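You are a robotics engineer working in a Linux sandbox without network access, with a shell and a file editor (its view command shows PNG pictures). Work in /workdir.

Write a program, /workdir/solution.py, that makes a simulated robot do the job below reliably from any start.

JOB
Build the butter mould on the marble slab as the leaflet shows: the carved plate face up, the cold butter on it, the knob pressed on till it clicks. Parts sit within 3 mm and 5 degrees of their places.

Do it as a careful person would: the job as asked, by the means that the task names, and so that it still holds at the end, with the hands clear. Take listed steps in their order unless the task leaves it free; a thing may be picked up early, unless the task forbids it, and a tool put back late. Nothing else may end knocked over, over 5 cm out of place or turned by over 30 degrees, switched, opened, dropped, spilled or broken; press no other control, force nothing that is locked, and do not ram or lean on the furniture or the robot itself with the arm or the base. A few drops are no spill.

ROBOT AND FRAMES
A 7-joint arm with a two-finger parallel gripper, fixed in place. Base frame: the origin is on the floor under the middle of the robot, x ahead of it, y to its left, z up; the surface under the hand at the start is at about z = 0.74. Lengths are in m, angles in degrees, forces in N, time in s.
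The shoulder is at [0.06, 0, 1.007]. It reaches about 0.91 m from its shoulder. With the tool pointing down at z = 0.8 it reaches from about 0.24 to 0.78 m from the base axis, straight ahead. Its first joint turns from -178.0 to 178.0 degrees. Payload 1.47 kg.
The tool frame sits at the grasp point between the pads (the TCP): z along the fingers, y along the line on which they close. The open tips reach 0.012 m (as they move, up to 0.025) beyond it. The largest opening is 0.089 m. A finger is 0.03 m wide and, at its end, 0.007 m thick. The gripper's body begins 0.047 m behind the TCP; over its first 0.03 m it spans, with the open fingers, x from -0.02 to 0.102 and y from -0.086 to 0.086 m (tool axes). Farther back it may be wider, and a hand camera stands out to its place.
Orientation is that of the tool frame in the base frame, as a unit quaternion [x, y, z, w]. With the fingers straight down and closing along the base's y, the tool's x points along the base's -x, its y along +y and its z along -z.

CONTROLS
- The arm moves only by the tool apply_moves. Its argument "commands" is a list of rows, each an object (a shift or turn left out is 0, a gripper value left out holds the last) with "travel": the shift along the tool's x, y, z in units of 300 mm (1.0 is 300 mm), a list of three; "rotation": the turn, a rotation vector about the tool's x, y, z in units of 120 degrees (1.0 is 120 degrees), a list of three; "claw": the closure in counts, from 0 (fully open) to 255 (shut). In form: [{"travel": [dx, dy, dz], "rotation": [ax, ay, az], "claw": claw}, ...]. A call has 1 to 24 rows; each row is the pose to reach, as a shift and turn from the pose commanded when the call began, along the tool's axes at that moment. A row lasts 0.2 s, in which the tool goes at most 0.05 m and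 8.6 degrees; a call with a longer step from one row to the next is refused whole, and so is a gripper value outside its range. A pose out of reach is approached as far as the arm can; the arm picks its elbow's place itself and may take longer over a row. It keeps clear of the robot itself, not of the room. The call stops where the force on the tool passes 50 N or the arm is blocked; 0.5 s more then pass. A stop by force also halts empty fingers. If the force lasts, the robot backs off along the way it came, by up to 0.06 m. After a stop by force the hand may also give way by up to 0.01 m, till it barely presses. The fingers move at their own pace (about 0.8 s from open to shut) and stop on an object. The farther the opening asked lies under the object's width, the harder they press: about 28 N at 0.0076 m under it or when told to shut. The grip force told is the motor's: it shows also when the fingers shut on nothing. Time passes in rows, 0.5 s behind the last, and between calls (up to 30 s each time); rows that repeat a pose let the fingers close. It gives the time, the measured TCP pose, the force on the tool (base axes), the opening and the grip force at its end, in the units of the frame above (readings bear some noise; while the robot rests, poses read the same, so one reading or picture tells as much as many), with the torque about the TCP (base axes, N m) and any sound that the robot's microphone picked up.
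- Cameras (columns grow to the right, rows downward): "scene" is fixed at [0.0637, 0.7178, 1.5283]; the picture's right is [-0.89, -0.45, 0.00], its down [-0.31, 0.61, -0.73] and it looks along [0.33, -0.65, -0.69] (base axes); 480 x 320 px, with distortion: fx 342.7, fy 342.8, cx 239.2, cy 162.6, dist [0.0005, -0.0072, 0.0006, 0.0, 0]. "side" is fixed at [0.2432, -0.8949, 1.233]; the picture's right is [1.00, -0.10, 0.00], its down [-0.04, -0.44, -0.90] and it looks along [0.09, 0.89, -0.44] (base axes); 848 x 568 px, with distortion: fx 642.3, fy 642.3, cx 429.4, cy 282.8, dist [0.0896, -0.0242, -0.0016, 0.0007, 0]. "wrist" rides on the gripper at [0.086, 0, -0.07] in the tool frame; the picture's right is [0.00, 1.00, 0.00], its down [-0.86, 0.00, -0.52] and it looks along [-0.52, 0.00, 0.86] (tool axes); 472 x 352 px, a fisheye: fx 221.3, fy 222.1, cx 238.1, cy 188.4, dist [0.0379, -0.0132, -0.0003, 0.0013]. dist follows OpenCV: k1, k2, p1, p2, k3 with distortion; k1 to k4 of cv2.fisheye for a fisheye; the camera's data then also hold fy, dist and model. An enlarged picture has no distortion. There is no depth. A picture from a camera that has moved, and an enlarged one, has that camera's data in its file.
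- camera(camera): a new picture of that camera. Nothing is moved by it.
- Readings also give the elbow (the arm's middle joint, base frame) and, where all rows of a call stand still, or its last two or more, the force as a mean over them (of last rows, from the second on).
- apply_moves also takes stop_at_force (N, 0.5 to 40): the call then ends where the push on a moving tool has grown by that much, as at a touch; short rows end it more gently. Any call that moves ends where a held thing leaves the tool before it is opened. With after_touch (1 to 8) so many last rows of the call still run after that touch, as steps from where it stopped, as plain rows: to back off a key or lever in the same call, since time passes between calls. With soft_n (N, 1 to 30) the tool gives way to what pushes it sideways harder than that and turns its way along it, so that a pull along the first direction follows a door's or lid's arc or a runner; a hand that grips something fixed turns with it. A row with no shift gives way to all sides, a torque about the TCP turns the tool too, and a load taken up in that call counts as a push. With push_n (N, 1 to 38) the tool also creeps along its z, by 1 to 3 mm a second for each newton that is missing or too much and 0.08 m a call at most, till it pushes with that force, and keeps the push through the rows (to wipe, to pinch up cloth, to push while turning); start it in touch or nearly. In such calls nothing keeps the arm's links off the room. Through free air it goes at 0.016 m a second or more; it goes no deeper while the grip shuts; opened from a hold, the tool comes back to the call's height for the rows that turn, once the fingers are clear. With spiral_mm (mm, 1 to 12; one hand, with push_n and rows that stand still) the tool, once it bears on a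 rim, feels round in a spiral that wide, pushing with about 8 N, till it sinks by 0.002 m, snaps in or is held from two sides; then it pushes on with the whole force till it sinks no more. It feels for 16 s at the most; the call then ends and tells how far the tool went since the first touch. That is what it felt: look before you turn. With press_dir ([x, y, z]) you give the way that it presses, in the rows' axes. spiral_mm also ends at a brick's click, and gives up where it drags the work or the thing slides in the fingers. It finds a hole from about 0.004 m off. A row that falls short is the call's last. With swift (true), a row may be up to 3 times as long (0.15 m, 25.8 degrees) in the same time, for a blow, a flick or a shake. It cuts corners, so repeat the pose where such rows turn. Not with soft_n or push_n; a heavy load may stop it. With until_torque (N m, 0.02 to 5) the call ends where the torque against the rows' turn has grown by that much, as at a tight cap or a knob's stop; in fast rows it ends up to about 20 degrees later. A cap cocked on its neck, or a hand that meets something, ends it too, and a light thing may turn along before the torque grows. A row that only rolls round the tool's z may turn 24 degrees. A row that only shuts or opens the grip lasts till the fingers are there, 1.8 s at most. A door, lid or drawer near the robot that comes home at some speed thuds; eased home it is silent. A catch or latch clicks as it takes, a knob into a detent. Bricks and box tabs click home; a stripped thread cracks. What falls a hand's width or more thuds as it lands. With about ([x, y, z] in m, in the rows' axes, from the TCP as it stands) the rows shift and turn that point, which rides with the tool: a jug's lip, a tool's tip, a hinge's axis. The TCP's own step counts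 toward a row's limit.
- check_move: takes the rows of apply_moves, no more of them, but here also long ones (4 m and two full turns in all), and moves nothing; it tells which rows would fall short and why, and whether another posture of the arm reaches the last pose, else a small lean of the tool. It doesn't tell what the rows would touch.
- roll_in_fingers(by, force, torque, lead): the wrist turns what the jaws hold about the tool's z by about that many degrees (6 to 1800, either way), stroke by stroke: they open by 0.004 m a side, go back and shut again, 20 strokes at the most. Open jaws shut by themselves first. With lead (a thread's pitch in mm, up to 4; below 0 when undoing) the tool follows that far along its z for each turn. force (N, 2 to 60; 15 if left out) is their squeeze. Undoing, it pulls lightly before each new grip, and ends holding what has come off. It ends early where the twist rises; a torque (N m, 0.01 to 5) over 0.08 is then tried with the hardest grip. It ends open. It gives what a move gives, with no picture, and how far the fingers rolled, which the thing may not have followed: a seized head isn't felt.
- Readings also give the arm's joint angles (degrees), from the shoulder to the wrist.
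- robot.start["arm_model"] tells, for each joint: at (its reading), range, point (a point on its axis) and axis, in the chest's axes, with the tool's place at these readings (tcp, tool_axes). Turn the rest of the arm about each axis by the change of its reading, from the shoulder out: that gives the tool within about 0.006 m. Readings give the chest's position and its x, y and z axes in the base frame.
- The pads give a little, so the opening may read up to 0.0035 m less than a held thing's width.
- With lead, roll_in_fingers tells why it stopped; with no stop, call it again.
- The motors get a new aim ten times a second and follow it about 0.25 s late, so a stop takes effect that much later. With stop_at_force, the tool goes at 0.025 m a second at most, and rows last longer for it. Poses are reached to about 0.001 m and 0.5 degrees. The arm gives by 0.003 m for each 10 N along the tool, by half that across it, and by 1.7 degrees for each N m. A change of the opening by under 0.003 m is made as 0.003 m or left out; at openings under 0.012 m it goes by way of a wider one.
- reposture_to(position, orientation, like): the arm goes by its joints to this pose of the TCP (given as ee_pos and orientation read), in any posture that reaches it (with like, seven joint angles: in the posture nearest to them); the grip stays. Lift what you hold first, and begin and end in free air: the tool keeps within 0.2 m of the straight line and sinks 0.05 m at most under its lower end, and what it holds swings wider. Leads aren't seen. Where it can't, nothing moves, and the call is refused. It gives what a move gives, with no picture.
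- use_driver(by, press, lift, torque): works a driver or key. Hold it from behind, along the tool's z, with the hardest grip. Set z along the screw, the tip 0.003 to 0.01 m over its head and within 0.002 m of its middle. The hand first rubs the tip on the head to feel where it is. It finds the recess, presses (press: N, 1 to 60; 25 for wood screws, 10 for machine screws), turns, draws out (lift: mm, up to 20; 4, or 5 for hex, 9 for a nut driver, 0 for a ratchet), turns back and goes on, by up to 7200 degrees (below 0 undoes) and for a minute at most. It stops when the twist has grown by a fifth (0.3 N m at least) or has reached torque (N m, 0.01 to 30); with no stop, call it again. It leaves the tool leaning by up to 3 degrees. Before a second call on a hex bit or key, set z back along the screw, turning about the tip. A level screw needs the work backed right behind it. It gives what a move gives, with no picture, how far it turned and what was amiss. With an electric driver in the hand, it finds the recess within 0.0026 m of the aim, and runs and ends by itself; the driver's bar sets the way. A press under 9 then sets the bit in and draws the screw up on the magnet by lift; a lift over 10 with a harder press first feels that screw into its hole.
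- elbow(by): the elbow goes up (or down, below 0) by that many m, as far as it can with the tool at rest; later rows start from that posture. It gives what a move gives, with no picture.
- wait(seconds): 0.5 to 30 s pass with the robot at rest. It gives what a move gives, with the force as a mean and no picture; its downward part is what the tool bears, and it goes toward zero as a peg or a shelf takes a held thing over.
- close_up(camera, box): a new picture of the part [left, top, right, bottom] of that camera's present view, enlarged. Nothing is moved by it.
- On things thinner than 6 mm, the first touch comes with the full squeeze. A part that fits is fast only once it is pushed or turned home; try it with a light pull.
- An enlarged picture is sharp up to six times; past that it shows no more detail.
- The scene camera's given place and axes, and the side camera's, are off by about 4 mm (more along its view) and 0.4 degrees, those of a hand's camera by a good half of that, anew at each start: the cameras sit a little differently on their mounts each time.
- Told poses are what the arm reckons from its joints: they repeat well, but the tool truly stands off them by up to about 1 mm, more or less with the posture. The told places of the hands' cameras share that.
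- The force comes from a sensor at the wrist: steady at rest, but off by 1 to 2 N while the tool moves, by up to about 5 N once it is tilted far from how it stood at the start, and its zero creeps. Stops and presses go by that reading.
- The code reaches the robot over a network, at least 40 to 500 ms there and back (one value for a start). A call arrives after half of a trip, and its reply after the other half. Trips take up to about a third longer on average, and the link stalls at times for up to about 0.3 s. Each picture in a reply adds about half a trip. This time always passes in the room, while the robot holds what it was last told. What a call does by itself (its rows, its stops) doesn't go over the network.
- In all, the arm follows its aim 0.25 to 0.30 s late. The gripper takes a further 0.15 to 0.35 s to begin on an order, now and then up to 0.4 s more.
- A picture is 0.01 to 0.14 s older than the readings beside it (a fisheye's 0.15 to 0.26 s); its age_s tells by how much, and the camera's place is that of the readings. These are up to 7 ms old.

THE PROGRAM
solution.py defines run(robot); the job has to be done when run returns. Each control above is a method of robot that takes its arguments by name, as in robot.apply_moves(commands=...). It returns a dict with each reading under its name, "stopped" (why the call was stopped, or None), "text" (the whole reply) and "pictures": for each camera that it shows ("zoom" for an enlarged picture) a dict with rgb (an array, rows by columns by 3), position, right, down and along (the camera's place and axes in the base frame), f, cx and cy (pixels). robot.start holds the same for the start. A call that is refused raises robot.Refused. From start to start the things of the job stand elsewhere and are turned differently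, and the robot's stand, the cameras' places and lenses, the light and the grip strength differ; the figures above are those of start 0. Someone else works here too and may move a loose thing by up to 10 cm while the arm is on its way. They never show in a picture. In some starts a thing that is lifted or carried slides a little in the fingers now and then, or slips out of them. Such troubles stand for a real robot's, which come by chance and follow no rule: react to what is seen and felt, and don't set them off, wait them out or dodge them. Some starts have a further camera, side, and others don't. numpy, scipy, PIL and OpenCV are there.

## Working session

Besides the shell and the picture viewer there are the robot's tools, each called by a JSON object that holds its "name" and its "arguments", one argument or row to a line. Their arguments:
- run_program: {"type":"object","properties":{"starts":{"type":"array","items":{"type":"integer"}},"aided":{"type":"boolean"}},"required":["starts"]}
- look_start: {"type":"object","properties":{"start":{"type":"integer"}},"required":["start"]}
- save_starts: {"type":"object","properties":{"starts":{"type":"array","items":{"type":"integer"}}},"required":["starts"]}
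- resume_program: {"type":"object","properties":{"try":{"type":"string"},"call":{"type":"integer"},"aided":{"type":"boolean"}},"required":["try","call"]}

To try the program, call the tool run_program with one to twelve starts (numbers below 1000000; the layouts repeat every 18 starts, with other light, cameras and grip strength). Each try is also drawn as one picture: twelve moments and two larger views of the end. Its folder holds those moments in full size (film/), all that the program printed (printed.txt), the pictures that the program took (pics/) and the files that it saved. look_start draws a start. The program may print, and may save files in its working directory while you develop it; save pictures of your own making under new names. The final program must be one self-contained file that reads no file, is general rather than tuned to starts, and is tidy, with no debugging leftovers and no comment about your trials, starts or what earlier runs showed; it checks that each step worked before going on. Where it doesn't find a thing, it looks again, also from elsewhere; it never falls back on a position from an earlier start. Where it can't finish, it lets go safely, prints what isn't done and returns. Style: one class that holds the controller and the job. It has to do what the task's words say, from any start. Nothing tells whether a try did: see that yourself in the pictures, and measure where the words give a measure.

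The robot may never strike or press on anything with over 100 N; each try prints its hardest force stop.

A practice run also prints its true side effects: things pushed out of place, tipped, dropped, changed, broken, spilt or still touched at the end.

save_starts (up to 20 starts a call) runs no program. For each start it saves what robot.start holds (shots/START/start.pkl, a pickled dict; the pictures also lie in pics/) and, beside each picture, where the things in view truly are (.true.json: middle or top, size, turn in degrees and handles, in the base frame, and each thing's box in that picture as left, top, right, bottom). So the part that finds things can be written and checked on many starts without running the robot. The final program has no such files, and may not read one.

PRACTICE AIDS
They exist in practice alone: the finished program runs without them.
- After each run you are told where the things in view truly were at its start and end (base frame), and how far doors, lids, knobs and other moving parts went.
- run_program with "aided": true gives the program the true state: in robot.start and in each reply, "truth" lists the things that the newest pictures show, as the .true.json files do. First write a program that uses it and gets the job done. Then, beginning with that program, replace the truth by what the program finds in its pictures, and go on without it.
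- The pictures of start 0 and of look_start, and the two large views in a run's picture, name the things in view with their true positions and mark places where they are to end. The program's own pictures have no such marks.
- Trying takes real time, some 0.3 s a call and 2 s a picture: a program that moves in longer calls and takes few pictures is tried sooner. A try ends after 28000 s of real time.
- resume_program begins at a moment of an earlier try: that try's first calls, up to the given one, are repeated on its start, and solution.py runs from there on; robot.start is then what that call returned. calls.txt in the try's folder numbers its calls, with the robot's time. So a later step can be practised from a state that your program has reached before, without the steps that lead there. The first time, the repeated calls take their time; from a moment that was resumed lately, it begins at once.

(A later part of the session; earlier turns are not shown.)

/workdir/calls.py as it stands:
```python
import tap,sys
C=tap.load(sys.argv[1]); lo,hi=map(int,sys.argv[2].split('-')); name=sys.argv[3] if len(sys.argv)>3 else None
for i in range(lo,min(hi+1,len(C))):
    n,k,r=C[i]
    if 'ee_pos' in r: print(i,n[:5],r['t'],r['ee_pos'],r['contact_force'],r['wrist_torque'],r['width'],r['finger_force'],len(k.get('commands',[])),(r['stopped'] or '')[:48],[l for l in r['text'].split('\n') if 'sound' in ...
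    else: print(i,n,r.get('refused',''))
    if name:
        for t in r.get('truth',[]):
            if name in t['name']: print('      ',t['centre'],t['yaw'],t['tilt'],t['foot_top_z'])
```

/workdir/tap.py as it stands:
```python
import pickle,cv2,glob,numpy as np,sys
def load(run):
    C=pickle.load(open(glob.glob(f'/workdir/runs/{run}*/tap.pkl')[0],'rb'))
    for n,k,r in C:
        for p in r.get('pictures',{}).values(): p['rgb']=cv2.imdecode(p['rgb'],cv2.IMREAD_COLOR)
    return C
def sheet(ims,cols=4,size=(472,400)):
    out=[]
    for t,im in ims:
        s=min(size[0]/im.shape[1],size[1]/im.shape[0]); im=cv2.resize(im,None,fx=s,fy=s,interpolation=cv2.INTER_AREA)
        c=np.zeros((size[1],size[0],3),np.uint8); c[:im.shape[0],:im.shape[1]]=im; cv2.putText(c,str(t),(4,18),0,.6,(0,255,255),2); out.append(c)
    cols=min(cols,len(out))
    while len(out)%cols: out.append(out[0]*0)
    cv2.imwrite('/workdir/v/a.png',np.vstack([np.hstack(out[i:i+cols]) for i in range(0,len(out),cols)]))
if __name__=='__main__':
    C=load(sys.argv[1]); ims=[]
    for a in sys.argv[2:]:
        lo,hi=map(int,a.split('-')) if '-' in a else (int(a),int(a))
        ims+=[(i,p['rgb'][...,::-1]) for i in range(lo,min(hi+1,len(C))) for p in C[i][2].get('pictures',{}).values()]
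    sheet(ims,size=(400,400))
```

View /workdir/runs/019_start56/film.png

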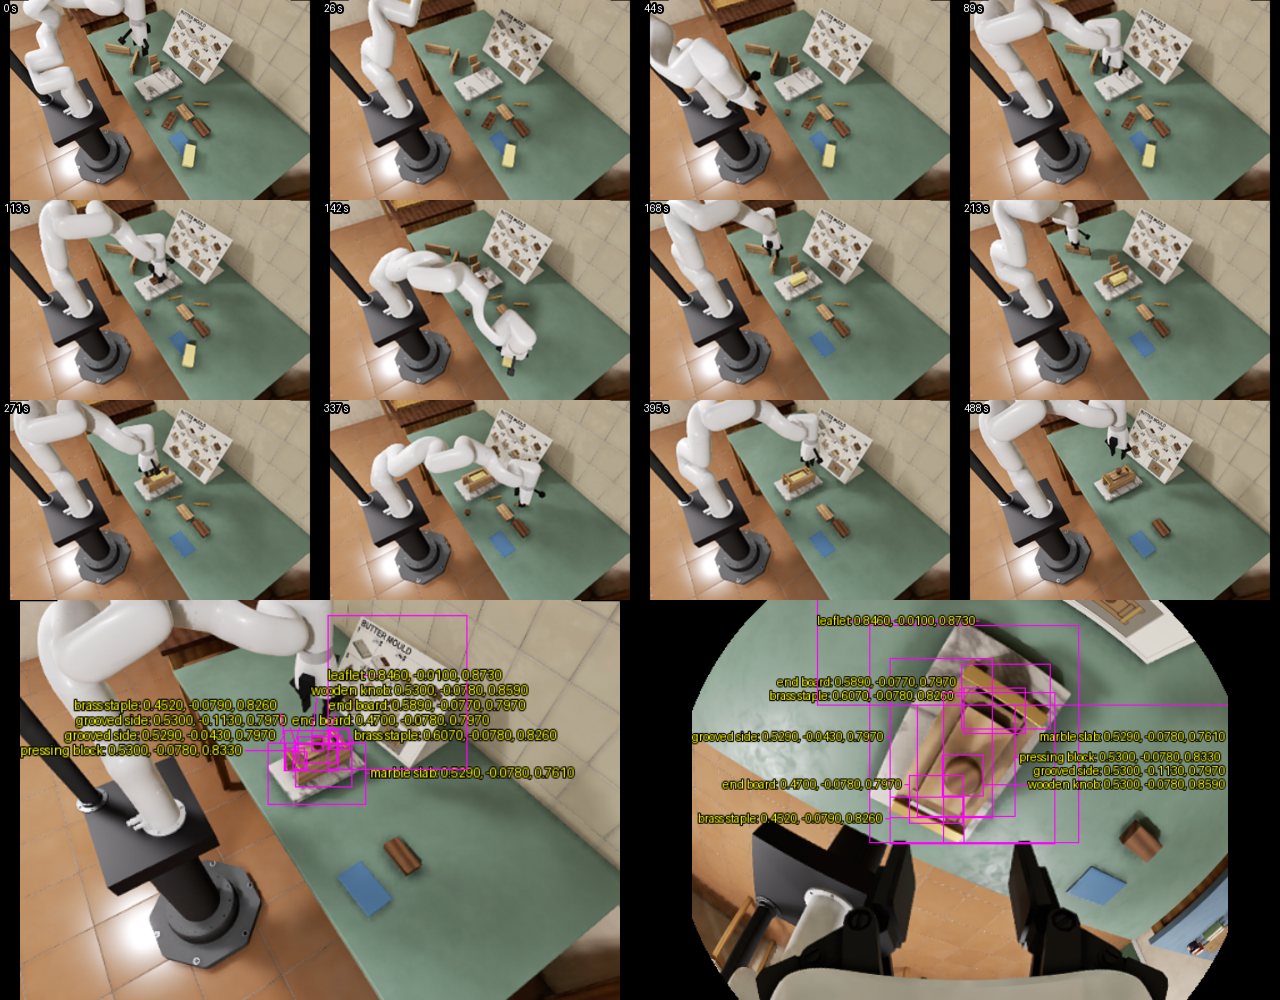

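```bash
cd /workdir && cat runs/019_start56/log.txt | cut -c1-200; tail -22 runs/019_start57/log.txt | cut -c1-200
```

```text
  15 elbow [22.0, 24.8, 32.2, 72.7, -0.9, 87.0, -95.2] None
  34 calibrated 4 [-0.26 0.00 -0.58 -0.23 0.14 -0.38] [527.32 -77.40 740.04 -0.00 0.01 0.90]
  34 survey leaflet:0.71@0.842,-0.010 butter:0.88@0.411,-0.546 rest:0.88@0.560,-0.458 staple:0.87@0.550,-0.227 side:0.86@0.437,0.325 end:0.85@0.573,0.029 staple:0.85@0.652,-0.344 tile:0.85@0.425,-0.47
  34 PLAN plate 0.572 [0.00 0.00 25.12 180.00 0.00 0.00] 0.068 0 0
  38 refit plate 0.95 [-0.90 0.34 0.55 0.00 0.02 0.20]
  40 refit plate 0.95 [0.13 -0.12 0.15 0.01 0.05 -0.01]
  44 grip 50 10.9
  45 held 0.908 [1.13 1.16 0.75 0.01 -0.28 0.17]
  48 held 0.913 [-0.94 -1.52 -0.84 0.04 0.23 0.04]
  48 mould 0.856 [0.45 0.06 -0.40 -0.00 0.05 0.03]
  51 stopped stopped in row 3: the force on the tool changed by [0.5281, -0.0769, 0.7887] [0.2, 0.0, 0.4]
  51 lowered -1.5 0.421 -0.144 [0.2, 0.0, 0.4]
  55 mould 0.828 [-0.41 -0.10 -0.17 0.01 0.04 0.06]
  55 inspect plate 0.948 [0.07 0.22 -0.04 -0.00 -0.02 -0.06]
  55 BUILT plate 0.271 -0.0421 False
  55 PLAN butter 0.152 [-0.00 -0.00 43.52 0.00 180.00 0.00] 0.065 0 180
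  59 refit butter 0.929 [-1.16 -0.33 -1.03 0.60 -0.85 0.25]
  61 refit butter 0.931 [-0.10 -0.03 -0.25 -0.01 -0.09 -0.02]
  65 grip 44.9 4.7
  66 held 0.88 [-0.78 0.07 1.91 0.01 -0.33 -0.01]
  70 held 0.85 [2.59 0.17 -1.10 0.02 -0.10 0.04]
  70 mould 0.906 [0.00 0.08 -0.14 -0.01 0.01 0.05]
  72 stopped stopped in row 3: the force on the tool changed by [0.5287, -0.0775, 0.8193] [0.1, 0.0, -2.0]
  72 lowered -2.5 0.439 1.27 [0.1, 0.0, -2.0]
  76 mould 0.855 [-0.12 0.19 0.54 0.00 0.06 -0.02]
  76 inspect butter 0.925 [0.58 0.39 -0.08 -0.00 0.02 0.22]
  76 BUILT butter 0.669 -0.0783 False
  76 PLAN side 0.0386 [0.00 0.00 72.19 180.00 0.00 0.00] 0.036 0 0
  79 refit side 0.924 [-0.42 -0.19 0.36 0.03 0.02 0.06]
  81 refit side 0.925 [0.18 0.20 -0.31 0.04 -0.01 0.02]
  85 grip 18 11.3
  86 held 0.896 [-0.24 1.34 -0.08 -0.02 0.48 0.07]
  89 held 0.908 [-0.91 -1.29 0.34 0.11 0.42 0.00]
  89 mould 0.881 [0.15 -0.05 -0.08 -0.02 -0.01 -0.18]
  92 lowered 9 0.49 8.48 [-0.2, -0.1, -1.2]
  96 mould 0.876 [-0.00 -0.01 -0.06 -0.01 -0.00 0.09]
  96 inspect side 0.916 [0.26 -0.24 -0.24 0.11 -0.10 -0.13]
  96 BUILT side 0.446 -0.242 False
  96 PLAN side 0.176 [-0.00 -0.00 72.19 0.00 180.00 0.00] 0.036 1 0
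  99 refit side 0.925 [-0.34 -0.26 -0.04 0.01 0.00 -0.16]
 101 refit side 0.928 [-0.15 -0.08 0.19 0.02 -0.03 -0.02]
 105 grip 18 11.4
 106 held 0.882 [0.14 0.47 -0.52 -0.06 -0.32 0.06]
 110 held 0.902 [0.68 -0.48 -0.76 -0.04 0.04 -0.02]
 110 mould 0.903 [-0.01 -0.09 -0.14 -0.03 -0.03 -0.10]
 113 lowered 7 0.438 6.91 [0.2, -0.3, -1.6]
 117 mould 0.913 [-0.06 0.06 -0.05 -0.04 -0.01 -0.01]
 117 inspect side 0.905 [-0.12 0.23 -0.01 -0.12 0.14 -0.10]
 117 BUILT side 0.393 -0.00688 False
 117 PLAN end 0.113 [0.00 0.00 72.12 180.00 0.00 0.00] 0.032 0 180
 120 refit end 0.927 [0.16 -0.11 0.09 0.01 0.01 -0.24]
 122 refit end 0.917 [0.27 0.06 -0.36 -0.02 0.01 0.03]
 126 grip 13.9 11.8
 127 held 0.843 [-0.32 -0.38 -0.62 -0.15 0.73 -0.04]
 131 held 0.851 [1.55 -0.80 0.14 -0.23 0.03 -0.17]
 131 mould 0.844 [0.56 0.17 -0.00 0.06 0.04 -0.10]
 134 lowered 8 0.609 7.68 [0.2, -0.2, -0.3]
 138 mould 0.86 [0.00 -0.01 -0.26 0.02 0.04 0.06]
 138 inspect end 0.889 [0.14 -0.19 0.08 0.04 0.17 0.21]
 138 BUILT end 0.299 0.0773 False
 138 PLAN end 0.482 [0.00 0.00 72.12 180.00 0.00 0.00] 0.032 1 180
 141 refit end 0.934 [-0.34 -0.33 0.34 0.05 -0.00 -0.21]
 143 refit end 0.922 [0.40 0.05 -0.02 0.02 -0.00 0.02]
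 147 grip 13.9 12.4
 148 held 0.846 [1.03 0.17 0.59 -0.03 0.11 -0.01]
 151 held 0.869 [0.48 -0.97 -0.41 -0.00 0.22 -0.06]
 151 mould 0.857 [-0.35 0.38 -0.02 0.06 -0.03 0.10]
 154 lowered 8.5 0.336 8.4 [0.2, -0.3, -0.2]
 158 mould 0.837 [0.09 -0.39 -0.20 -0.01 -0.06 -0.15]
 158 inspect end 0.867 [1.62 -0.34 3.61 0.09 0.88 0.32]
 161 pushed bow: [0.2121, 0.0189, 1.262]
joints allow a turn about the tool's z of: [130.0, -260.0]
chest position: [-0.0002, -0.0001, 1.007]
chest axes: [[1.0, 0.0, 0.0001], [0.0, 1.0, 0.0], [-0.0001, 0.0, 1.0]]
 165 mould 0.826 [-0.20 -0.07 0.08 0.02 -0.06 0.02]
 165 inspect end 0.898 [-0.15 -0.37 0.98 0.10 0.39 0.25]
 165 BUILT end 0.499 0.978 False
 165 PLAN staple 0.128 [-0.00 -0.00 37.12 0.00 180.00 0.00] 0.032 0 0
 168 refit staple 0.919 [-0.29 1.16 -1.95 -0.61 0.69 -0.01]
 170 refit staple 0.928 [0.17 -0.40 -0.00 -0.76 0.05 -0.02]
 174 grip 13.9 11
 175 held 0.85 [-0.66 0.62 0.36 -0.02 -0.71 0.08]
 179 held 0.91 [-0.33 0.55 -0.43 -0.02 0.45 0.14]
 179 mould 0.841 [0.49 0.59 -0.02 0.01 0.06 -0.09]
 182 stopped stopped in row 4: the force on the tool changed by [0.4514, -0.0763, 0.8643] [0.1, -0.2, -0.9]
 182 lowered 5.5 0.0855 13.8 [0.1, -0.2, -0.9]
 183 lowered 5.5 0.406 5.92 [-0.1, -0.2, -1.0]
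 187 mould 0.826 [0.01 -0.24 -0.29 0.00 0.04 0.08]
 187 inspect staple 0.881 [-0.21 -0.75 0.02 0.09 -0.40 -0.11]
 187 BUILT staple 0.841 0.0164 False
 187 PLAN staple 0.155 [-0.00 -0.00 37.12 0.00 180.00 0.00] 0.032 1 0
 190 refit staple 0.91 [1.16 0.32 -2.67 -0.49 2.37 -0.07]
 192 refit staple 0.933 [-0.76 0.25 0.74 0.03 -2.70 0.20]
 196 grip 13.9 11.8
 197 held 0.856 [-0.14 0.29 -0.02 -0.01 -0.25 0.12]
 201 held 0.912 [-0.07 0.38 -1.58 -0.00 -1.11 0.34]
 201 mould 0.87 [-0.34 -0.21 0.33 -0.00 -0.03 0.14]
 204 lowered 5 0.322 5.24 [0.2, 0.4, -0.8]
 208 mould 0.841 [-0.02 -0.18 -0.04 -0.04 0.04 -0.07]
 208 inspect staple 0.922 [-0.65 0.62 0.20 -0.06 0.17 -0.52]
 208 BUILT staple 1.02 0.195 False
 208 PLAN block 0.111 [-0.00 -0.00 36.62 0.00 180.00 0.00] 0.068 0 180
 211 refit block 0.906 [-0.08 -0.08 -0.73 -0.00 -0.04 0.15]
 213 refit block 0.915 [-0.48 -0.14 -0.05 0.01 -0.08 -0.04]
 217 grip 50 13.6
 218 held 0.928 [-1.00 0.86 0.17 -0.01 -0.29 0.31]
 222 held 0.871 [1.74 -0.70 0.16 0.03 -0.37 -0.17]
 222 mould 0.869 [0.10 -0.01 -0.67 -0.02 0.01 0.13]
 225 stopped stopped in row 6: the force on the tool changed by [0.5281, -0.0774, 0.854] [0.0, -0.2, 0.5]
 225 lowered -0.5 0.24 1.27 [0.0, -0.2, 0.5]
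 229 mould 0.867 [-0.09 0.16 0.71 -0.03 0.06 -0.09]
 229 inspect block 0.901 [0.71 0.43 0.15 0.00 -0.45 0.20]
 229 BUILT block 0.793 0.152 False
 229 PLAN knob 0.00501 [-0.00 0.00 29.75 173.87 46.59 0.00] 0.052 0 30
 232 refit knob 0.781 [-0.01 -0.09 0.39 0.01 -0.01 0.00]
 234 refit knob 0.835 [0.55 -0.01 0.38 0.01 0.01 0.00]
 238 grip 33.3 8
 239 held 0.829 [-0.31 0.55 -1.48 -0.12 0.44 0.00]
 243 held 0.851 [0.17 0.35 0.41 0.01 0.00 -0.00]
 243 mould 0.81 [-0.44 0.02 -0.35 -0.02 -0.01 0.01]
 246 stopped stopped in row 5: the force on the tool changed by [0.5285, -0.0781, 0.8738] [-0.2, -0.4, 0.0]
 246 lowered -2.5 0.677 2.02 [-0.2, -0.4, 0.0]
 247 lowered -2.5 1.03 0.719 [0.0, -1.0, 4.0]
 251 mould 0.788 [0.12 0.39 0.03 -0.04 0.01 -0.11]
 251 inspect knob 0.671 [-0.46 -0.96 0.48 0.14 -0.09 0.01]
 254 pushed ow: [0.141, -0.0079, 1.2931]
joints allow a turn about the tool's z of: [220.0, -130.0]
chest position: [-0.0004, -0.0001, 1.007]
chest axes: [[1.0, 0.0, 0.0003], [0.0, 1.0, 0.0], [-0.0003, 0.0, 1.0]]
 258 mould 0.759 [-0.05 -0.01 0.58 -0.04 -0.00 -0.03]
 258 inspect knob 0.767 [-0.31 -0.93 -0.20 0.03 -0.11 -0.04]
 258 BUILT knob 0.934 -0.204 False
cpu 37
 149 refit end 0.907 [0.77 -0.21 -0.82 -0.05 -0.01 0.10]
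 151 refit end 0.915 [-0.55 0.13 -0.62 -0.03 -0.00 0.00]
 155 grip 14 11.9
 156 held 0.852 [0.07 0.72 0.04 -0.06 0.15 0.05]
 160 held 0.869 [-0.40 -1.75 0.03 -0.03 -0.48 -0.10]
 160 mould 0.841 [0.15 -0.74 -0.47 -0.04 0.02 -0.06]
 163 stopped stopped in row 3: the force on the tool changed by [0.5054, 0.0571, 0.9013] [0.2, -0.4, 0.3]
 163 lowered 8.5 0.818 66.5 [0.2, -0.4, 0.3]
 165 held 0.881 [-0.04 -0.06 0.23 -0.13 0.66 -0.00]
 165 mould 0.833 [0.21 0.04 0.72 -0.02 0.01 -0.11]
 167 lowered 9 0.446 8.84 [0.5, -0.3, 0.0]
 171 mould 0.82 [-0.15 0.21 -0.19 0.02 0.00 0.07]
 171 inspect end 0.87 [1.44 -0.05 3.53 0.01 0.71 0.07]
 174 stopped stopped in row 9: the force on the tool changed by [0.505, 0.0555, 0.8541] [0.6, 0.1, 1.2]
 174 pushed [[1.0, 0.0, 0.0], [0.0, 1.0, 0.0], [0.0, 0.0, 1.0]]
stopped in row 9: the force on the tool changed by as much as was asked; the commanded pose now lies on the row's line, as far along as the tool got
 178 mould 0.816 [-0.06 0.08 0.08 0.00 0.04 0.01]
 178 inspect end 0.9 [-0.01 -0.15 0.93 0.04 0.33 0.09]
 178 BUILT end 0.2 0.926 False
 178 PLAN staple 0.0292 [0.00 0.00 37.12 180.00 0.00 0.00] 0.032 1 180
 182 refit staple 0.299 [4.91 -10.16 0.14 1.40 0.61 -5.91]
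cpu 32
```

```bash
cd /workdir && python3 calls.py 019_start56 243-259; python3 -c "
import tap
C=tap.load('019_start56')
for i in (246,247,254): print(C[i][2]['text'], '\n---')
print([ (i,l) for i,c in enumerate(C) for l in c[2].get('text','').split('\n') if 'heard' in l or 'sound' in l])
"; python3 calls.py 019_start57 176-184; python3 tap.py 019_start57 177-183; cat runs/019_start56/printed.txt | head -20
```

```text
243 close_up 
244 apply 460.7 [0.5282, -0.0783, 0.9085] [-0.1, -0.4, -0.4] [0.06, -0.03, -0.02] 0.0333 26.9 2  []
245 apply 462.9 [0.5274, -0.0779, 0.8846] [0.3, -0.6, -0.4] [0.1, 0.03, -0.01] 0.0333 26.0 6  []
246 apply 464.8 [0.5285, -0.0781, 0.8738] [-0.2, -0.4, 0.0] [0.06, -0.02, 0.0] 0.0333 26.5 5 stopped in row 5: the force on the tool changed  []
247 apply 466.4 [0.5289, -0.0782, 0.8725] [0.0, -1.0, 4.0] [0.08, 0.01, 0.0] 0.0333 26.4 3  []
248 apply 468.5 [0.5289, -0.0781, 0.8721] [0.4, -0.5, 0.1] [0.09, 0.04, 0.0] 0.0415 0.0 2  []
249 apply 470.9 [0.5281, -0.0777, 0.9169] [0.0, -0.7, -0.4] [0.11, -0.01, -0.01] 0.0415 0.1 7  []
250 camera 
251 close_up 
252 apply 474.2 [0.528, -0.0777, 0.9167] [-0.1, -0.6, -0.4] [0.09, -0.01, -0.01] 0.0 21.1 2  []
253 apply 476.8 [0.5274, -0.0786, 0.9154] [-0.2, -0.5, -0.5] [0.08, -0.06, -0.01] 0.0 21.4 8  []
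254 apply 480.0 [0.529, -0.0784, 0.8963] [-3.1, -0.7, 13.6] [0.05, 0.12, -0.02] 0.0 22.0 11  []
255 apply 481.9 [0.5274, -0.0778, 0.9183] [0.1, -0.4, -0.1] [0.07, 0.0, -0.01] 0.0 21.1 5  []
256 apply 484.0 [0.5274, -0.0779, 0.9182] [0.0, -0.5, -0.1] [0.08, -0.01, -0.01] 0.0493 0.1 2  []
257 camera 
258 close_up 
259 apply 487.8 [0.5277, -0.078, 0.9979] [-0.1, -0.5, -0.2] [0.09, -0.02, -0.01] 0.0493 0.1 7  []
t: 464.8
ee_pos: [0.5285, -0.0781, 0.8738]
orientation: [0.862, 0.507, 0.003, 0.0]
contact_force: [-0.2, -0.4, 0.0]
wrist_torque: [0.06, -0.02, 0.0]
width: 0.0333
finger_force: 26.5
joint angles: [1.9, 7.7, -11.7, 124.2, 2.3, 48.0, -72.2]
elbow: [0.1511, -0.0083, 1.29]
joints allow a turn about the tool's z of: [250.0, -100.0]
chest position: [-0.0001, -0.0001, 1.007]
chest axes: [[1.0, 0.0, 0.0], [0.0, 1.0, 0.0], [0.0, 0.0, 1.0]]
stopped in row 5: the force on the tool changed by as much as was asked; the commanded pose now lies on the row's line, as far along as the tool got 
---
t: 466.4
ee_pos: [0.5289, -0.0782, 0.8725]
orientation: [0.862, 0.508, 0.004, 0.002]
contact_force: [0.0, -1.0, 4.0]
wrist_torque: [0.08, 0.01, 0.0]
width: 0.0333
finger_force: 26.4
joint angles: [1.9, 7.8, -11.7, 124.4, 2.3, 47.5, -72.2]
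elbow: [0.1511, -0.0083, 1.29]
joints allow a turn about the tool's z of: [250.0, -100.0]
chest position: [-0.0002, -0.0001, 1.007]
chest axes: [[1.0, 0.0, 0.0001], [0.0, 1.0, 0.0], [-0.0001, 0.0, 1.0]] 
---
t: 480.0
ee_pos: [0.529, -0.0784, 0.8963]
orientation: [0.964, 0.266, 0.004, 0.001]
contact_force: [-3.1, -0.7, 13.6]
wrist_torque: [0.05, 0.12, -0.02]
width: 0.0
finger_force: 22.0
joint angles: [2.7, 5.7, -12.4, 122.6, 1.7, 51.3, -41.7]
elbow: [0.141, -0.0079, 1.2931]
joints allow a turn about the tool's z of: [220.0, -130.0]
chest position: [-0.0004, -0.0001, 1.007]
chest axes: [[1.0, 0.0, 0.0003], [0.0, 1.0, 0.0], [-0.0003, 0.0, 1.0]] 
---
[]
176 apply 309.7 [0.5045, 0.0551, 0.8842] [0.3, -0.3, 0.0] [0.05, 0.02, 0.0] 0.05 0.1 2  []
177 camera 
178 close_up 
179 apply 312.9 [0.5045, 0.0551, 0.8842] [0.3, -0.2, 0.1] [0.05, 0.02, 0.0] 0.032 0.1 2  []
180 apply 317.8 [0.4097, -0.1704, 0.8397] [0.1, -0.4, 0.0] [0.08, 0.0, 0.0] 0.032 0.0 20  []
181 apply 318.8 [0.41, -0.1701, 0.84] [0.2, -0.3, 0.0] [0.07, 0.0, 0.0] 0.032 0.1 1  []
182 close_up 
183 apply 321.6 [0.41, -0.17, 0.9202] [0.5, -0.2, 0.3] [0.05, 0.05, -0.01] 0.032 0.1 7  []
```

View /workdir/v/a.png

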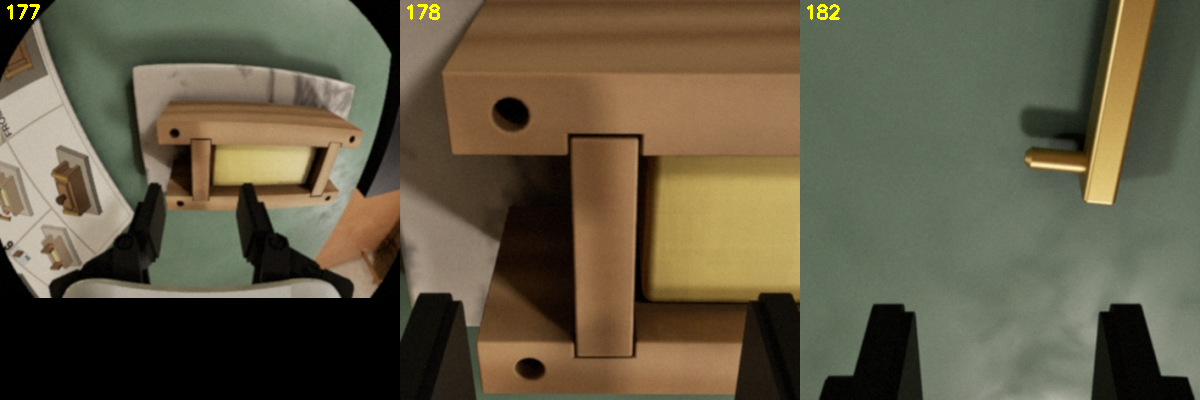

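```bash
cd /workdir && cat > solution.py <<'EOF'
def run(robot):
    def show(tag, r):
        k=[(t['name'],t['centre']) for t in r.get('truth',[]) if 'knob' in t['name'] or 'block' in t['name']]
        print(tag, r['ee_pos'], r['contact_force'], r['width'], (r['stopped'] or '')[:40], [l for l in r['text'].split('\n')[11:] if 'chest' not in l], k)
    print(list(robot.start.keys()))
    for i in range(9):
        r=robot.apply_moves(commands=[{'travel':[0,0,0.001/0.3]}]*3, stop_at_force=30)
        show(i,r)
        if r['contact_force'][2]>32: break
    r=robot.camera(camera='wrist'); print([(t['name'],t['centre']) for t in r['truth']])
EOF
grep -n "" runs/019_start56/calls.txt | sed -n 243,250p | cut -c1-150
```

```text
243:243 458.4 s close_up
244:244 460.7 s apply_moves
245:245 462.9 s apply_moves
246:246 464.8 s apply_moves
247:247 466.4 s apply_moves
248:248 468.5 s apply_moves
249:249 470.9 s apply_moves
250:250 471.3 s camera
```

{"name": "resume_program", "arguments": {
  "try": "019_start56",
  "call": 246,
  "aided": true
}}

```text
start 56: the program ran to its end; ended at 479 s after 10 calls; force stops 0; side effects: bm knob is still touched; picture: runs/020_start56/film.png
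truly, at the start (base frame, m): marble slab middle [0.529, -0.078, 0.761], turned 1.0 degrees; grooved side middle [0.486, 0.152, 0.773], turned 48.0 degrees; end board middle [0.599, 0.105, 0.773], turned -93.0 degrees; brass staple middle [0.551, -0.228, 0.752], turned 72.0 degrees; grooved side middle [0.439, 0.324, 0.773], turned 134.0 degrees; end board middle [0.575, 0.029, 0.773], turned -85.0 degrees; brass staple middle [0.654, -0.346, 0.752], turned -125.0 degrees; carved plate middle [0.445, -0.333, 0.746], turned 30.0 degrees; cold butter middle [0.411, -0.55, 0.766], turned 46.0 degrees; pressing block middle [0.544, -0.338, 0.756], turned -89.0 degrees; wooden knob middle [0.363, -0.231, 0.757], turned 168.0 degrees; leaflet middle [0.846, -0.01, 0.873], turned -83.0 degrees
truly, at the end (base frame, m): marble slab middle [0.529, -0.078, 0.761], turned 1.0 degrees; grooved side middle [0.529, -0.043, 0.797], turned 0.0 degrees; end board middle [0.47, -0.078, 0.797], turned -179.0 degrees; brass staple middle [0.607, -0.078, 0.826], turned 0.0 degrees; grooved side middle [0.53, -0.113, 0.797], turned -179.0 degrees; end board middle [0.588, -0.077, 0.797], turned -179.0 degrees; brass staple middle [0.452, -0.079, 0.826], turned -180.0 degrees; carved plate middle [0.53, -0.078, 0.77], turned 1.0 degrees; cold butter middle [0.529, -0.079, 0.795], turned -179.0 degrees; pressing block middle [0.531, -0.079, 0.831], turned 1.0 degrees; wooden knob middle [0.531, -0.079, 0.857], turned -161.0 degrees; leaflet middle [0.846, -0.01, 0.873], turned -83.0 degrees; staple rest middle [0.56, -0.46, 0.751], turned -90.0 degrees; butter tile middle [0.426, -0.478, 0.743], turned -87.0 degrees
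['stopped', 'text', 't', 'ee_pos', 'orientation', 'contact_force', 'wrist_torque', 'width', 'finger_force', 'joint angles', 'elbow', "joints allow a turn about the tool's z of", 'chest position', 'chest axes', 'stopped in row 5', 'truth', 'pictures', 'arm_model']
0 [0.5287, -0.0782, 0.8738] [0.0, -0.6, 1.2] 0.0333  [] [('pressing block', [0.529, -0.078, 0.834]), ('wooden knob', [0.53, -0.078, 0.86])]
1 [0.529, -0.0782, 0.8727] [0.0, -0.5, 2.4] 0.0333  [] [('pressing block', [0.529, -0.078, 0.833]), ('wooden knob', [0.53, -0.078, 0.859])]
2 [0.5291, -0.0782, 0.8724] [-0.4, -0.5, 3.4] 0.0333  [] [('pressing block', [0.529, -0.078, 0.833]), ('wooden knob', [0.53, -0.078, 0.859])]
3 [0.529, -0.078, 0.8723] [0.4, -1.1, 3.5] 0.0333  [] [('pressing block', [0.529, -0.078, 0.833]), ('wooden knob', [0.53, -0.078, 0.859])]
4 [0.5292, -0.0779, 0.8719] [-0.7, -0.5, 4.9] 0.0333  [] [('pressing block', [0.53, -0.078, 0.832]), ('wooden knob', [0.53, -0.078, 0.858])]
5 [0.5292, -0.0781, 0.8716] [0.1, -0.2, 6.1] 0.0333  [] [('pressing block', [0.53, -0.078, 0.832]), ('wooden knob', [0.53, -0.078, 0.858])]
6 [0.5295, -0.0781, 0.8713] [-0.9, -0.8, 7.6] 0.0333  [] [('pressing block', [0.53, -0.078, 0.832]), ('wooden knob', [0.53, -0.078, 0.857])]
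7 [0.5297, -0.0782, 0.8712] [-0.5, -0.2, 8.0] 0.0333  [] [('pressing block', [0.53, -0.078, 0.832]), ('wooden knob', [0.531, -0.078, 0.857])]
8 [0.53, -0.0785, 0.871] [-1.0, 0.0, 9.4] 0.0333  [] [('pressing block', [0.531, -0.079, 0.831]), ('wooden knob', [0.531, -0.079, 0.857])]
[('marble slab', [0.529, -0.078, 0.761]), ('grooved side', [0.529, -0.043, 0.797]), ('end board', [0.47, -0.078, 0.797]), ('brass staple', [0.607, -0.078, 0.826]), ('grooved side', [0.53, -0.113, 0.797]), ('end board', [0.588, -0.077, 0.797]), ('brass staple', [0.452, -0.079, 0.826]), ('carved plate', [0.53, -0.078, 0.77]), ('cold butter', [0.529, -0.079, 0.795]), ('pressing block', [0.531, -0.079, 0.831]), ('wooden knob', [0.531, -0.079, 0.857]), ('leaflet', [0.846, -0.01, 0.873]), ('staple rest', [0.56, -0.46, 0.751]), ('butter tile', [0.426, -0.478, 0.743])]
```

```bash
cd /workdir && cat > solution.py <<'EOF'
def run(robot):
    def show(tag, r):
        k=[t['centre'] for t in r.get('truth',[]) if 'knob' in t['name'] or 'block' in t['name'] or 'cold' in t['name']]
        print(tag, r['ee_pos'], r['contact_force'], r['width'], (r['stopped'] or '')[:40], [l for l in r['text'].split('\n')[11:] if 'chest' not in l], k)
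    for i in range(12):
        r=robot.apply_moves(commands=[{'travel':[0,0,0.003/0.3]}]*2, stop_at_force=30)
        show(i,r)
        if r['contact_force'][2]>32 or 'click' in r['text']: break
    r=robot.close_up(camera='wrist',box=[180,160,300,300])
    r=robot.apply_moves(commands=[{'claw':120}]*2); show('open',r)
    r=robot.apply_moves(commands=[{'travel':[0,0,-0.02*k/0.3]} for k in (1,2,3)]); show('up',r)
    r=robot.camera(camera='wrist'); print([(t['name'],t['centre'],t['foot_top_z']) for t in r['truth'] if 'knob' in t['name'] or 'block' in t['name'] or 'cold' in t['name']])
EOF
```

```text
(no output)
```

{"name": "resume_program", "arguments": {
  "try": "019_start56",
  "call": 246,
  "aided": true
}}

```text
start 56: the program ran to its end; ended at 487 s after 16 calls; force stops 0; side effects: bm butter broken; picture: runs/021_start56/film.png
truly, at the start (base frame, m): marble slab middle [0.529, -0.078, 0.761], turned 1.0 degrees; grooved side middle [0.486, 0.152, 0.773], turned 48.0 degrees; end board middle [0.599, 0.105, 0.773], turned -93.0 degrees; brass staple middle [0.551, -0.228, 0.752], turned 72.0 degrees; grooved side middle [0.439, 0.324, 0.773], turned 134.0 degrees; end board middle [0.575, 0.029, 0.773], turned -85.0 degrees; brass staple middle [0.654, -0.346, 0.752], turned -125.0 degrees; carved plate middle [0.445, -0.333, 0.746], turned 30.0 degrees; cold butter middle [0.411, -0.55, 0.766], turned 46.0 degrees; pressing block middle [0.544, -0.338, 0.756], turned -89.0 degrees; wooden knob middle [0.363, -0.231, 0.757], turned 168.0 degrees; leaflet middle [0.846, -0.01, 0.873], turned -83.0 degrees
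truly, at the end (base frame, m): marble slab middle [0.529, -0.078, 0.761], turned 1.0 degrees; grooved side middle [0.529, -0.043, 0.797], turned 1.0 degrees; end board middle [0.47, -0.078, 0.797], turned -179.0 degrees; brass staple middle [0.607, -0.078, 0.826], turned 0.0 degrees; grooved side middle [0.53, -0.113, 0.797], turned -179.0 degrees; end board middle [0.589, -0.077, 0.797], turned -179.0 degrees; brass staple middle [0.452, -0.079, 0.826], turned -180.0 degrees; pressing block middle [0.531, -0.079, 0.825], turned 1.0 degrees; wooden knob middle [0.531, -0.079, 0.85], turned -161.0 degrees; leaflet middle [0.846, -0.01, 0.873], turned -83.0 degrees; staple rest middle [0.56, -0.46, 0.751], turned -90.0 degrees; butter tile middle [0.426, -0.478, 0.743], turned -87.0 degrees
0 [0.5292, -0.0783, 0.8727] [-0.3, -0.4, 2.8] 0.0333  [] [[0.53, -0.078, 0.833], [0.53, -0.078, 0.859]]
1 [0.5294, -0.0781, 0.8716] [-0.7, -0.8, 6.1] 0.0333  [] [[0.53, -0.078, 0.832], [0.53, -0.078, 0.858]]
2 [0.5296, -0.0784, 0.8711] [-1.4, 0.2, 9.2] 0.0333  [] [[0.53, -0.078, 0.832], [0.531, -0.078, 0.857]]
3 [0.5306, -0.0783, 0.8703] [-2.3, 0.0, 12.6] 0.0333  [] [[0.531, -0.078, 0.831], [0.531, -0.079, 0.856]]
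4 [0.5308, -0.0786, 0.8685] [-3.6, 0.3, 15.5] 0.0333  [] [[0.531, -0.079, 0.829], [0.532, -0.079, 0.855]]
5 [0.5307, -0.0788, 0.869] [-8.2, 0.7, 22.7] 0.0333  ['heard: snap'] [[0.531, -0.079, 0.831], [0.532, -0.079, 0.856]]
6 [0.531, -0.0788, 0.8664] [-8.2, 1.0, 22.5] 0.0333  [] [[0.532, -0.079, 0.831], [0.532, -0.079, 0.856]]
7 [0.5312, -0.0786, 0.8639] [-6.5, 0.4, 22.5] 0.0333  [] [[0.531, -0.079, 0.831], [0.532, -0.079, 0.856]]
8 [0.531, -0.0786, 0.8585] [-6.7, 0.4, 19.5] 0.0333  [] [[0.531, -0.079, 0.827], [0.531, -0.079, 0.851]]
9 [0.5308, -0.0784, 0.8572] [-7.9, 0.7, 21.8] 0.0333  [] [[0.531, -0.079, 0.825], [0.531, -0.079, 0.85]]
10 [0.531, -0.0787, 0.8556] [-9.2, 1.1, 25.1] 0.0333  [] [[0.531, -0.079, 0.824], [0.532, -0.079, 0.848]]
11 [0.5308, -0.0788, 0.8539] [-8.2, 0.6, 26.7] 0.0333  [] [[0.531, -0.079, 0.822], [0.531, -0.079, 0.847]]
open [0.5309, -0.0787, 0.8563] [0.0, -0.5, -0.2] 0.0469  [] [[0.531, -0.079, 0.825], [0.531, -0.079, 0.85]]
up [0.5275, -0.0786, 0.8979] [0.0, -0.5, -0.7] 0.0469  [] [[0.531, -0.079, 0.825], [0.531, -0.079, 0.85]]
[('pressing block', [0.531, -0.079, 0.825], [0.808, 0.841]), ('wooden knob', [0.531, -0.079, 0.85], [0.833, 0.867])]
```

```bash
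cd /workdir && python3 -c "
import tap,glob,os
for d in sorted(glob.glob('runs/01[3-9]*')):
    if os.path.exists(d+'/tap.pkl'):
        import pickle
        C=pickle.load(open(d+'/tap.pkl','rb'))
        h=[ (i,l) for i,c in enumerate(C) for l in c[2].get('text','').split('\n') if 'heard' in l and 'thud' not in l]
        if h: print(d,h)
"; ls v pics runs/00[2-6]*/pics runs/009*/pics | head -80
```

```text
pics:

runs/002_start0/pics:
000_scene.json
000_scene.png
000_side.json
000_side.png
000_wrist.json
000_wrist.png
001_zoom.json
001_zoom.png
002_zoom.json
002_zoom.png
003_zoom.json
003_zoom.png
004_zoom.json
004_zoom.png
005_zoom.json
005_zoom.png
006_zoom.json
006_zoom.png
007_zoom.json
007_zoom.png
008_zoom.json
008_zoom.png
009_zoom.json
009_zoom.png
010_zoom.json
010_zoom.png

runs/003_start0/pics:
000_scene.json
000_scene.png
000_side.json
000_side.png
000_wrist.json
000_wrist.png
049_wrist.json
049_wrist.png

runs/004_start18/pics:
000_scene.json
000_scene.png
000_side.json
000_side.png
000_wrist.json
000_wrist.png
056_wrist.json
056_wrist.png
057_wrist.json
057_wrist.png
058_wrist.json
058_wrist.png

runs/005_start0/pics:
000_scene.json
000_scene.png
000_side.json
000_side.png
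000_wrist.json
000_wrist.png
003_zoom.json
003_zoom.png
004_zoom.json
004_zoom.png
005_wrist.json
005_wrist.png
008_zoom.json
008_zoom.png
009_zoom.json
009_zoom.png
010_wrist.json
010_wrist.png
012_zoom.json
012_zoom.png
013_zoom.json
013_zoom.png
014_wrist.json
014_wrist.png
017_zoom.json
```

```bash
cd /workdir && ls runs/004_start18 runs/003_start0 runs/006_start19 runs/006_start19/pics v | head -120
```

```text
runs/003_start0:
calls.txt
film
film.png
log.pkl
pics
printed.txt
solution.py

runs/004_start18:
calls.txt
film
film.png
log.pkl
pics
printed.txt
solution.py

runs/006_start19:
calls.txt
film
film.png
log.pkl
pics
printed.txt
solution.py

runs/006_start19/pics:
000_scene.json
000_scene.png
000_side.json
000_side.png
000_wrist.json
000_wrist.png
003_wrist.json
003_wrist.png
006_wrist.json
006_wrist.png
008_wrist.json
008_wrist.png
010_wrist.json
010_wrist.png
013_wrist.json
013_wrist.png
015_wrist.json
015_wrist.png
017_wrist.json
017_wrist.png
020_wrist.json
020_wrist.png
022_wrist.json
022_wrist.png
024_wrist.json
024_wrist.png
026_wrist.json
026_wrist.png
029_wrist.json
029_wrist.png

v:
a.png
leaf.png
scene0.png
scene1.png
wrist0.png
wrist1.png
```

View /workdir/v/leaf.png

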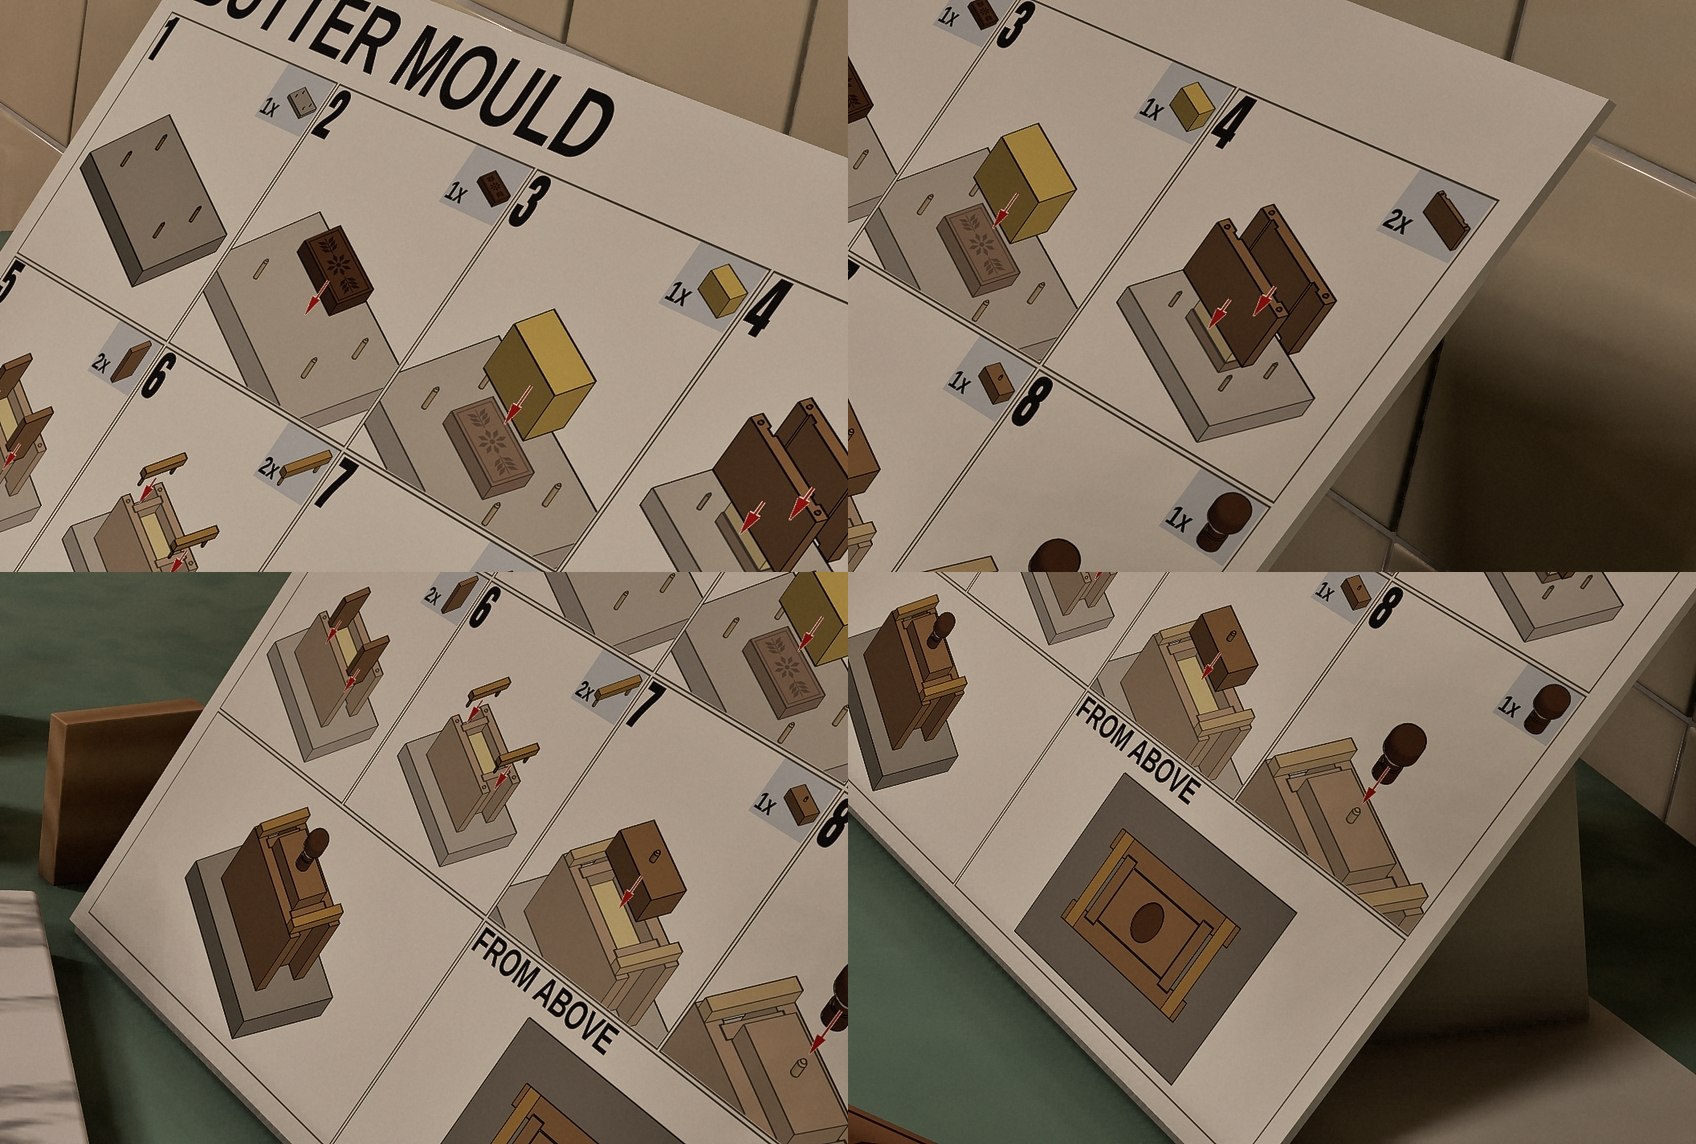

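```bash
cd /workdir && cat > solution.py <<'EOF'
def run(robot):
    def show(tag, r):
        k=[t['foot_top_z'] for t in r.get('truth',[]) if 'knob' in t['name'] or 'block' in t['name'] or 'cold' in t['name']]
        print(tag, r['t'], r['ee_pos'], r['contact_force'], r['width'], (r['stopped'] or '')[:40], [l for l in r['text'].split('\n')[11:] if 'chest' not in l], k)
    for n in (4,6,8,10,12,14,16,18,20,22):
        r=robot.apply_moves(commands=[{}]*8, push_n=n)
        show(n,r)
        if 'heard' in r['text']: break
    for i in range(5):
        r=robot.apply_moves(commands=[{'travel':[0,0,-0.004/0.3]}]*2); show('pull',r)
    r=robot.apply_moves(commands=[{'travel':[0,0,0.003*k/0.3]} for k in range(1,6)],stop_at_force=3); show('back',r)
    r=robot.apply_moves(commands=[{'claw':120}]*2); show('open',r)
    r=robot.apply_moves(commands=[{'travel':[0,0,-0.02*k/0.3]} for k in (1,2,3)]); show('up',r)
    r=robot.camera(camera='wrist'); print([(t['name'],t['centre'],t['foot_top_z']) for t in r['truth'] if 'knob' in t['name'] or 'block' in t['name'] or 'cold' in t['name']])
EOF
```

```text
(no output)
```

{"name": "resume_program", "arguments": {
  "try": "019_start56",
  "call": 246,
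  "aided": true
}}

```text
start 56: the program ran to its end; ended at 498 s after 17 calls; force stops 0; side effects: none; picture: runs/022_start56/film.png
truly, at the start (base frame, m): marble slab middle [0.529, -0.078, 0.761], turned 1.0 degrees; grooved side middle [0.486, 0.152, 0.773], turned 48.0 degrees; end board middle [0.599, 0.105, 0.773], turned -93.0 degrees; brass staple middle [0.551, -0.228, 0.752], turned 72.0 degrees; grooved side middle [0.439, 0.324, 0.773], turned 134.0 degrees; end board middle [0.575, 0.029, 0.773], turned -85.0 degrees; brass staple middle [0.654, -0.346, 0.752], turned -125.0 degrees; carved plate middle [0.445, -0.333, 0.746], turned 30.0 degrees; cold butter middle [0.411, -0.55, 0.766], turned 46.0 degrees; pressing block middle [0.544, -0.338, 0.756], turned -89.0 degrees; wooden knob middle [0.363, -0.231, 0.757], turned 168.0 degrees; leaflet middle [0.846, -0.01, 0.873], turned -83.0 degrees
truly, at the end (base frame, m): marble slab middle [0.529, -0.078, 0.761], turned 1.0 degrees; grooved side middle [0.529, -0.043, 0.797], turned 1.0 degrees; end board middle [0.47, -0.078, 0.797], turned -179.0 degrees; brass staple middle [0.607, -0.078, 0.826], turned 0.0 degrees; grooved side middle [0.53, -0.113, 0.797], turned -179.0 degrees; end board middle [0.589, -0.077, 0.797], turned -179.0 degrees; brass staple middle [0.452, -0.079, 0.826], turned -180.0 degrees; pressing block middle [0.53, -0.078, 0.832], turned 1.0 degrees; wooden knob middle [0.53, -0.078, 0.857], turned -161.0 degrees; leaflet middle [0.846, -0.01, 0.873], turned -83.0 degrees; staple rest middle [0.56, -0.46, 0.751], turned -90.0 degrees
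4 467.3 [0.5291, -0.078, 0.8722] [-0.1, -0.9, 4.0] 0.0333  [] [[0.816, 0.849], [0.841, 0.876]]
6 470.0 [0.5297, -0.0779, 0.8718] [-0.5, -0.9, 6.0] 0.0333  [] [[0.816, 0.849], [0.841, 0.875]]
8 472.6 [0.53, -0.0783, 0.8715] [-0.3, -0.4, 7.4] 0.0333  [] [[0.815, 0.848], [0.841, 0.875]]
10 475.2 [0.5304, -0.0784, 0.8712] [-0.6, -0.6, 9.2] 0.0333  [] [[0.815, 0.848], [0.84, 0.874]]
12 477.7 [0.5306, -0.0785, 0.8708] [-1.5, -0.3, 11.8] 0.0333  [] [[0.815, 0.848], [0.84, 0.874]]
14 480.2 [0.5307, -0.0785, 0.8696] [-3.2, -0.1, 14.2] 0.0333  [] [[0.814, 0.847], [0.839, 0.873]]
16 482.8 [0.5308, -0.0789, 0.8684] [-2.7, -0.5, 15.3] 0.0333  [] [[0.813, 0.846], [0.837, 0.872]]
18 485.3 [0.5305, -0.0791, 0.8693] [-6.6, -0.9, 17.3] 0.0333  ['heard: snap'] [[0.815, 0.848], [0.839, 0.873]]
pull 486.6 [0.5304, -0.0791, 0.8694] [-2.5, -0.2, 11.2] 0.0333  [] [[0.815, 0.848], [0.839, 0.873]]
pull 488.0 [0.5301, -0.0789, 0.8696] [1.3, -1.0, 3.4] 0.0333  [] [[0.815, 0.848], [0.839, 0.873]]
pull 489.3 [0.5284, -0.0776, 0.8706] [-0.1, -0.6, -0.8] 0.0333  [] [[0.815, 0.849], [0.84, 0.874]]
pull 490.7 [0.5285, -0.0774, 0.8744] [0.1, -0.4, -1.5] 0.0333  [] [[0.819, 0.853], [0.844, 0.878]]
pull 492.1 [0.5281, -0.0775, 0.8785] [-0.1, -0.7, -1.1] 0.0333  [] [[0.823, 0.857], [0.848, 0.882]]
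back 494.0 [0.5287, -0.0778, 0.8703] [0.1, -0.4, -0.3] 0.0333 stopped in row 5: the force on the tool  ["stopped in row 5: the force on the tool changed by as much as was asked; the commanded pose now lies on the row's line, as far along as the tool got"] [[0.815, 0.849], [0.839, 0.874]]
open 496.0 [0.5287, -0.0778, 0.8703] [-0.1, -0.3, -0.3] 0.0469  [] [[0.816, 0.849], [0.84, 0.874]]
up 497.5 [0.5276, -0.078, 0.9298] [-0.4, -0.8, -0.6] 0.0469  [] [[0.816, 0.849], [0.84, 0.874]]
[('pressing block', [0.53, -0.078, 0.832], [0.816, 0.849]), ('wooden knob', [0.53, -0.078, 0.857], [0.84, 0.874])]
```

```bash
cd /workdir && cat > solution.py <<'EOF'
def run(robot):
    def show(tag, r):
        k=[t['foot_top_z'] for t in r.get('truth',[]) if 'knob' in t['name'] or 'block' in t['name'] or 'cold' in t['name']]
        print(tag, r['t'], r['ee_pos'], r['contact_force'], (r['stopped'] or '')[:18], [l for l in r['text'].split('\n')[11:] if 'heard' in l], k)
    for n in (15,16,17,18,20,22,22):
        r=robot.apply_moves(commands=[{}]*(20 if n==15 else 10), push_n=n)
        show(n,r)
    r=robot.apply_moves(commands=[{'travel':[0,0,-0.008/0.3]}]*2); show('pull',r)
    r=robot.apply_moves(commands=[{'claw':120}]*2); show('open',r)
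    r=robot.apply_moves(commands=[{'travel':[0,0,-0.02*k/0.3]} for k in (1,2,3)]); show('up',r)
    r=robot.camera(camera='wrist'); print([(t['name'],t['centre'],t['foot_top_z']) for t in r['truth'] if 'knob' in t['name'] or 'block' in t['name'] or 'cold' in t['name']])
EOF
```

```text
(no output)
```

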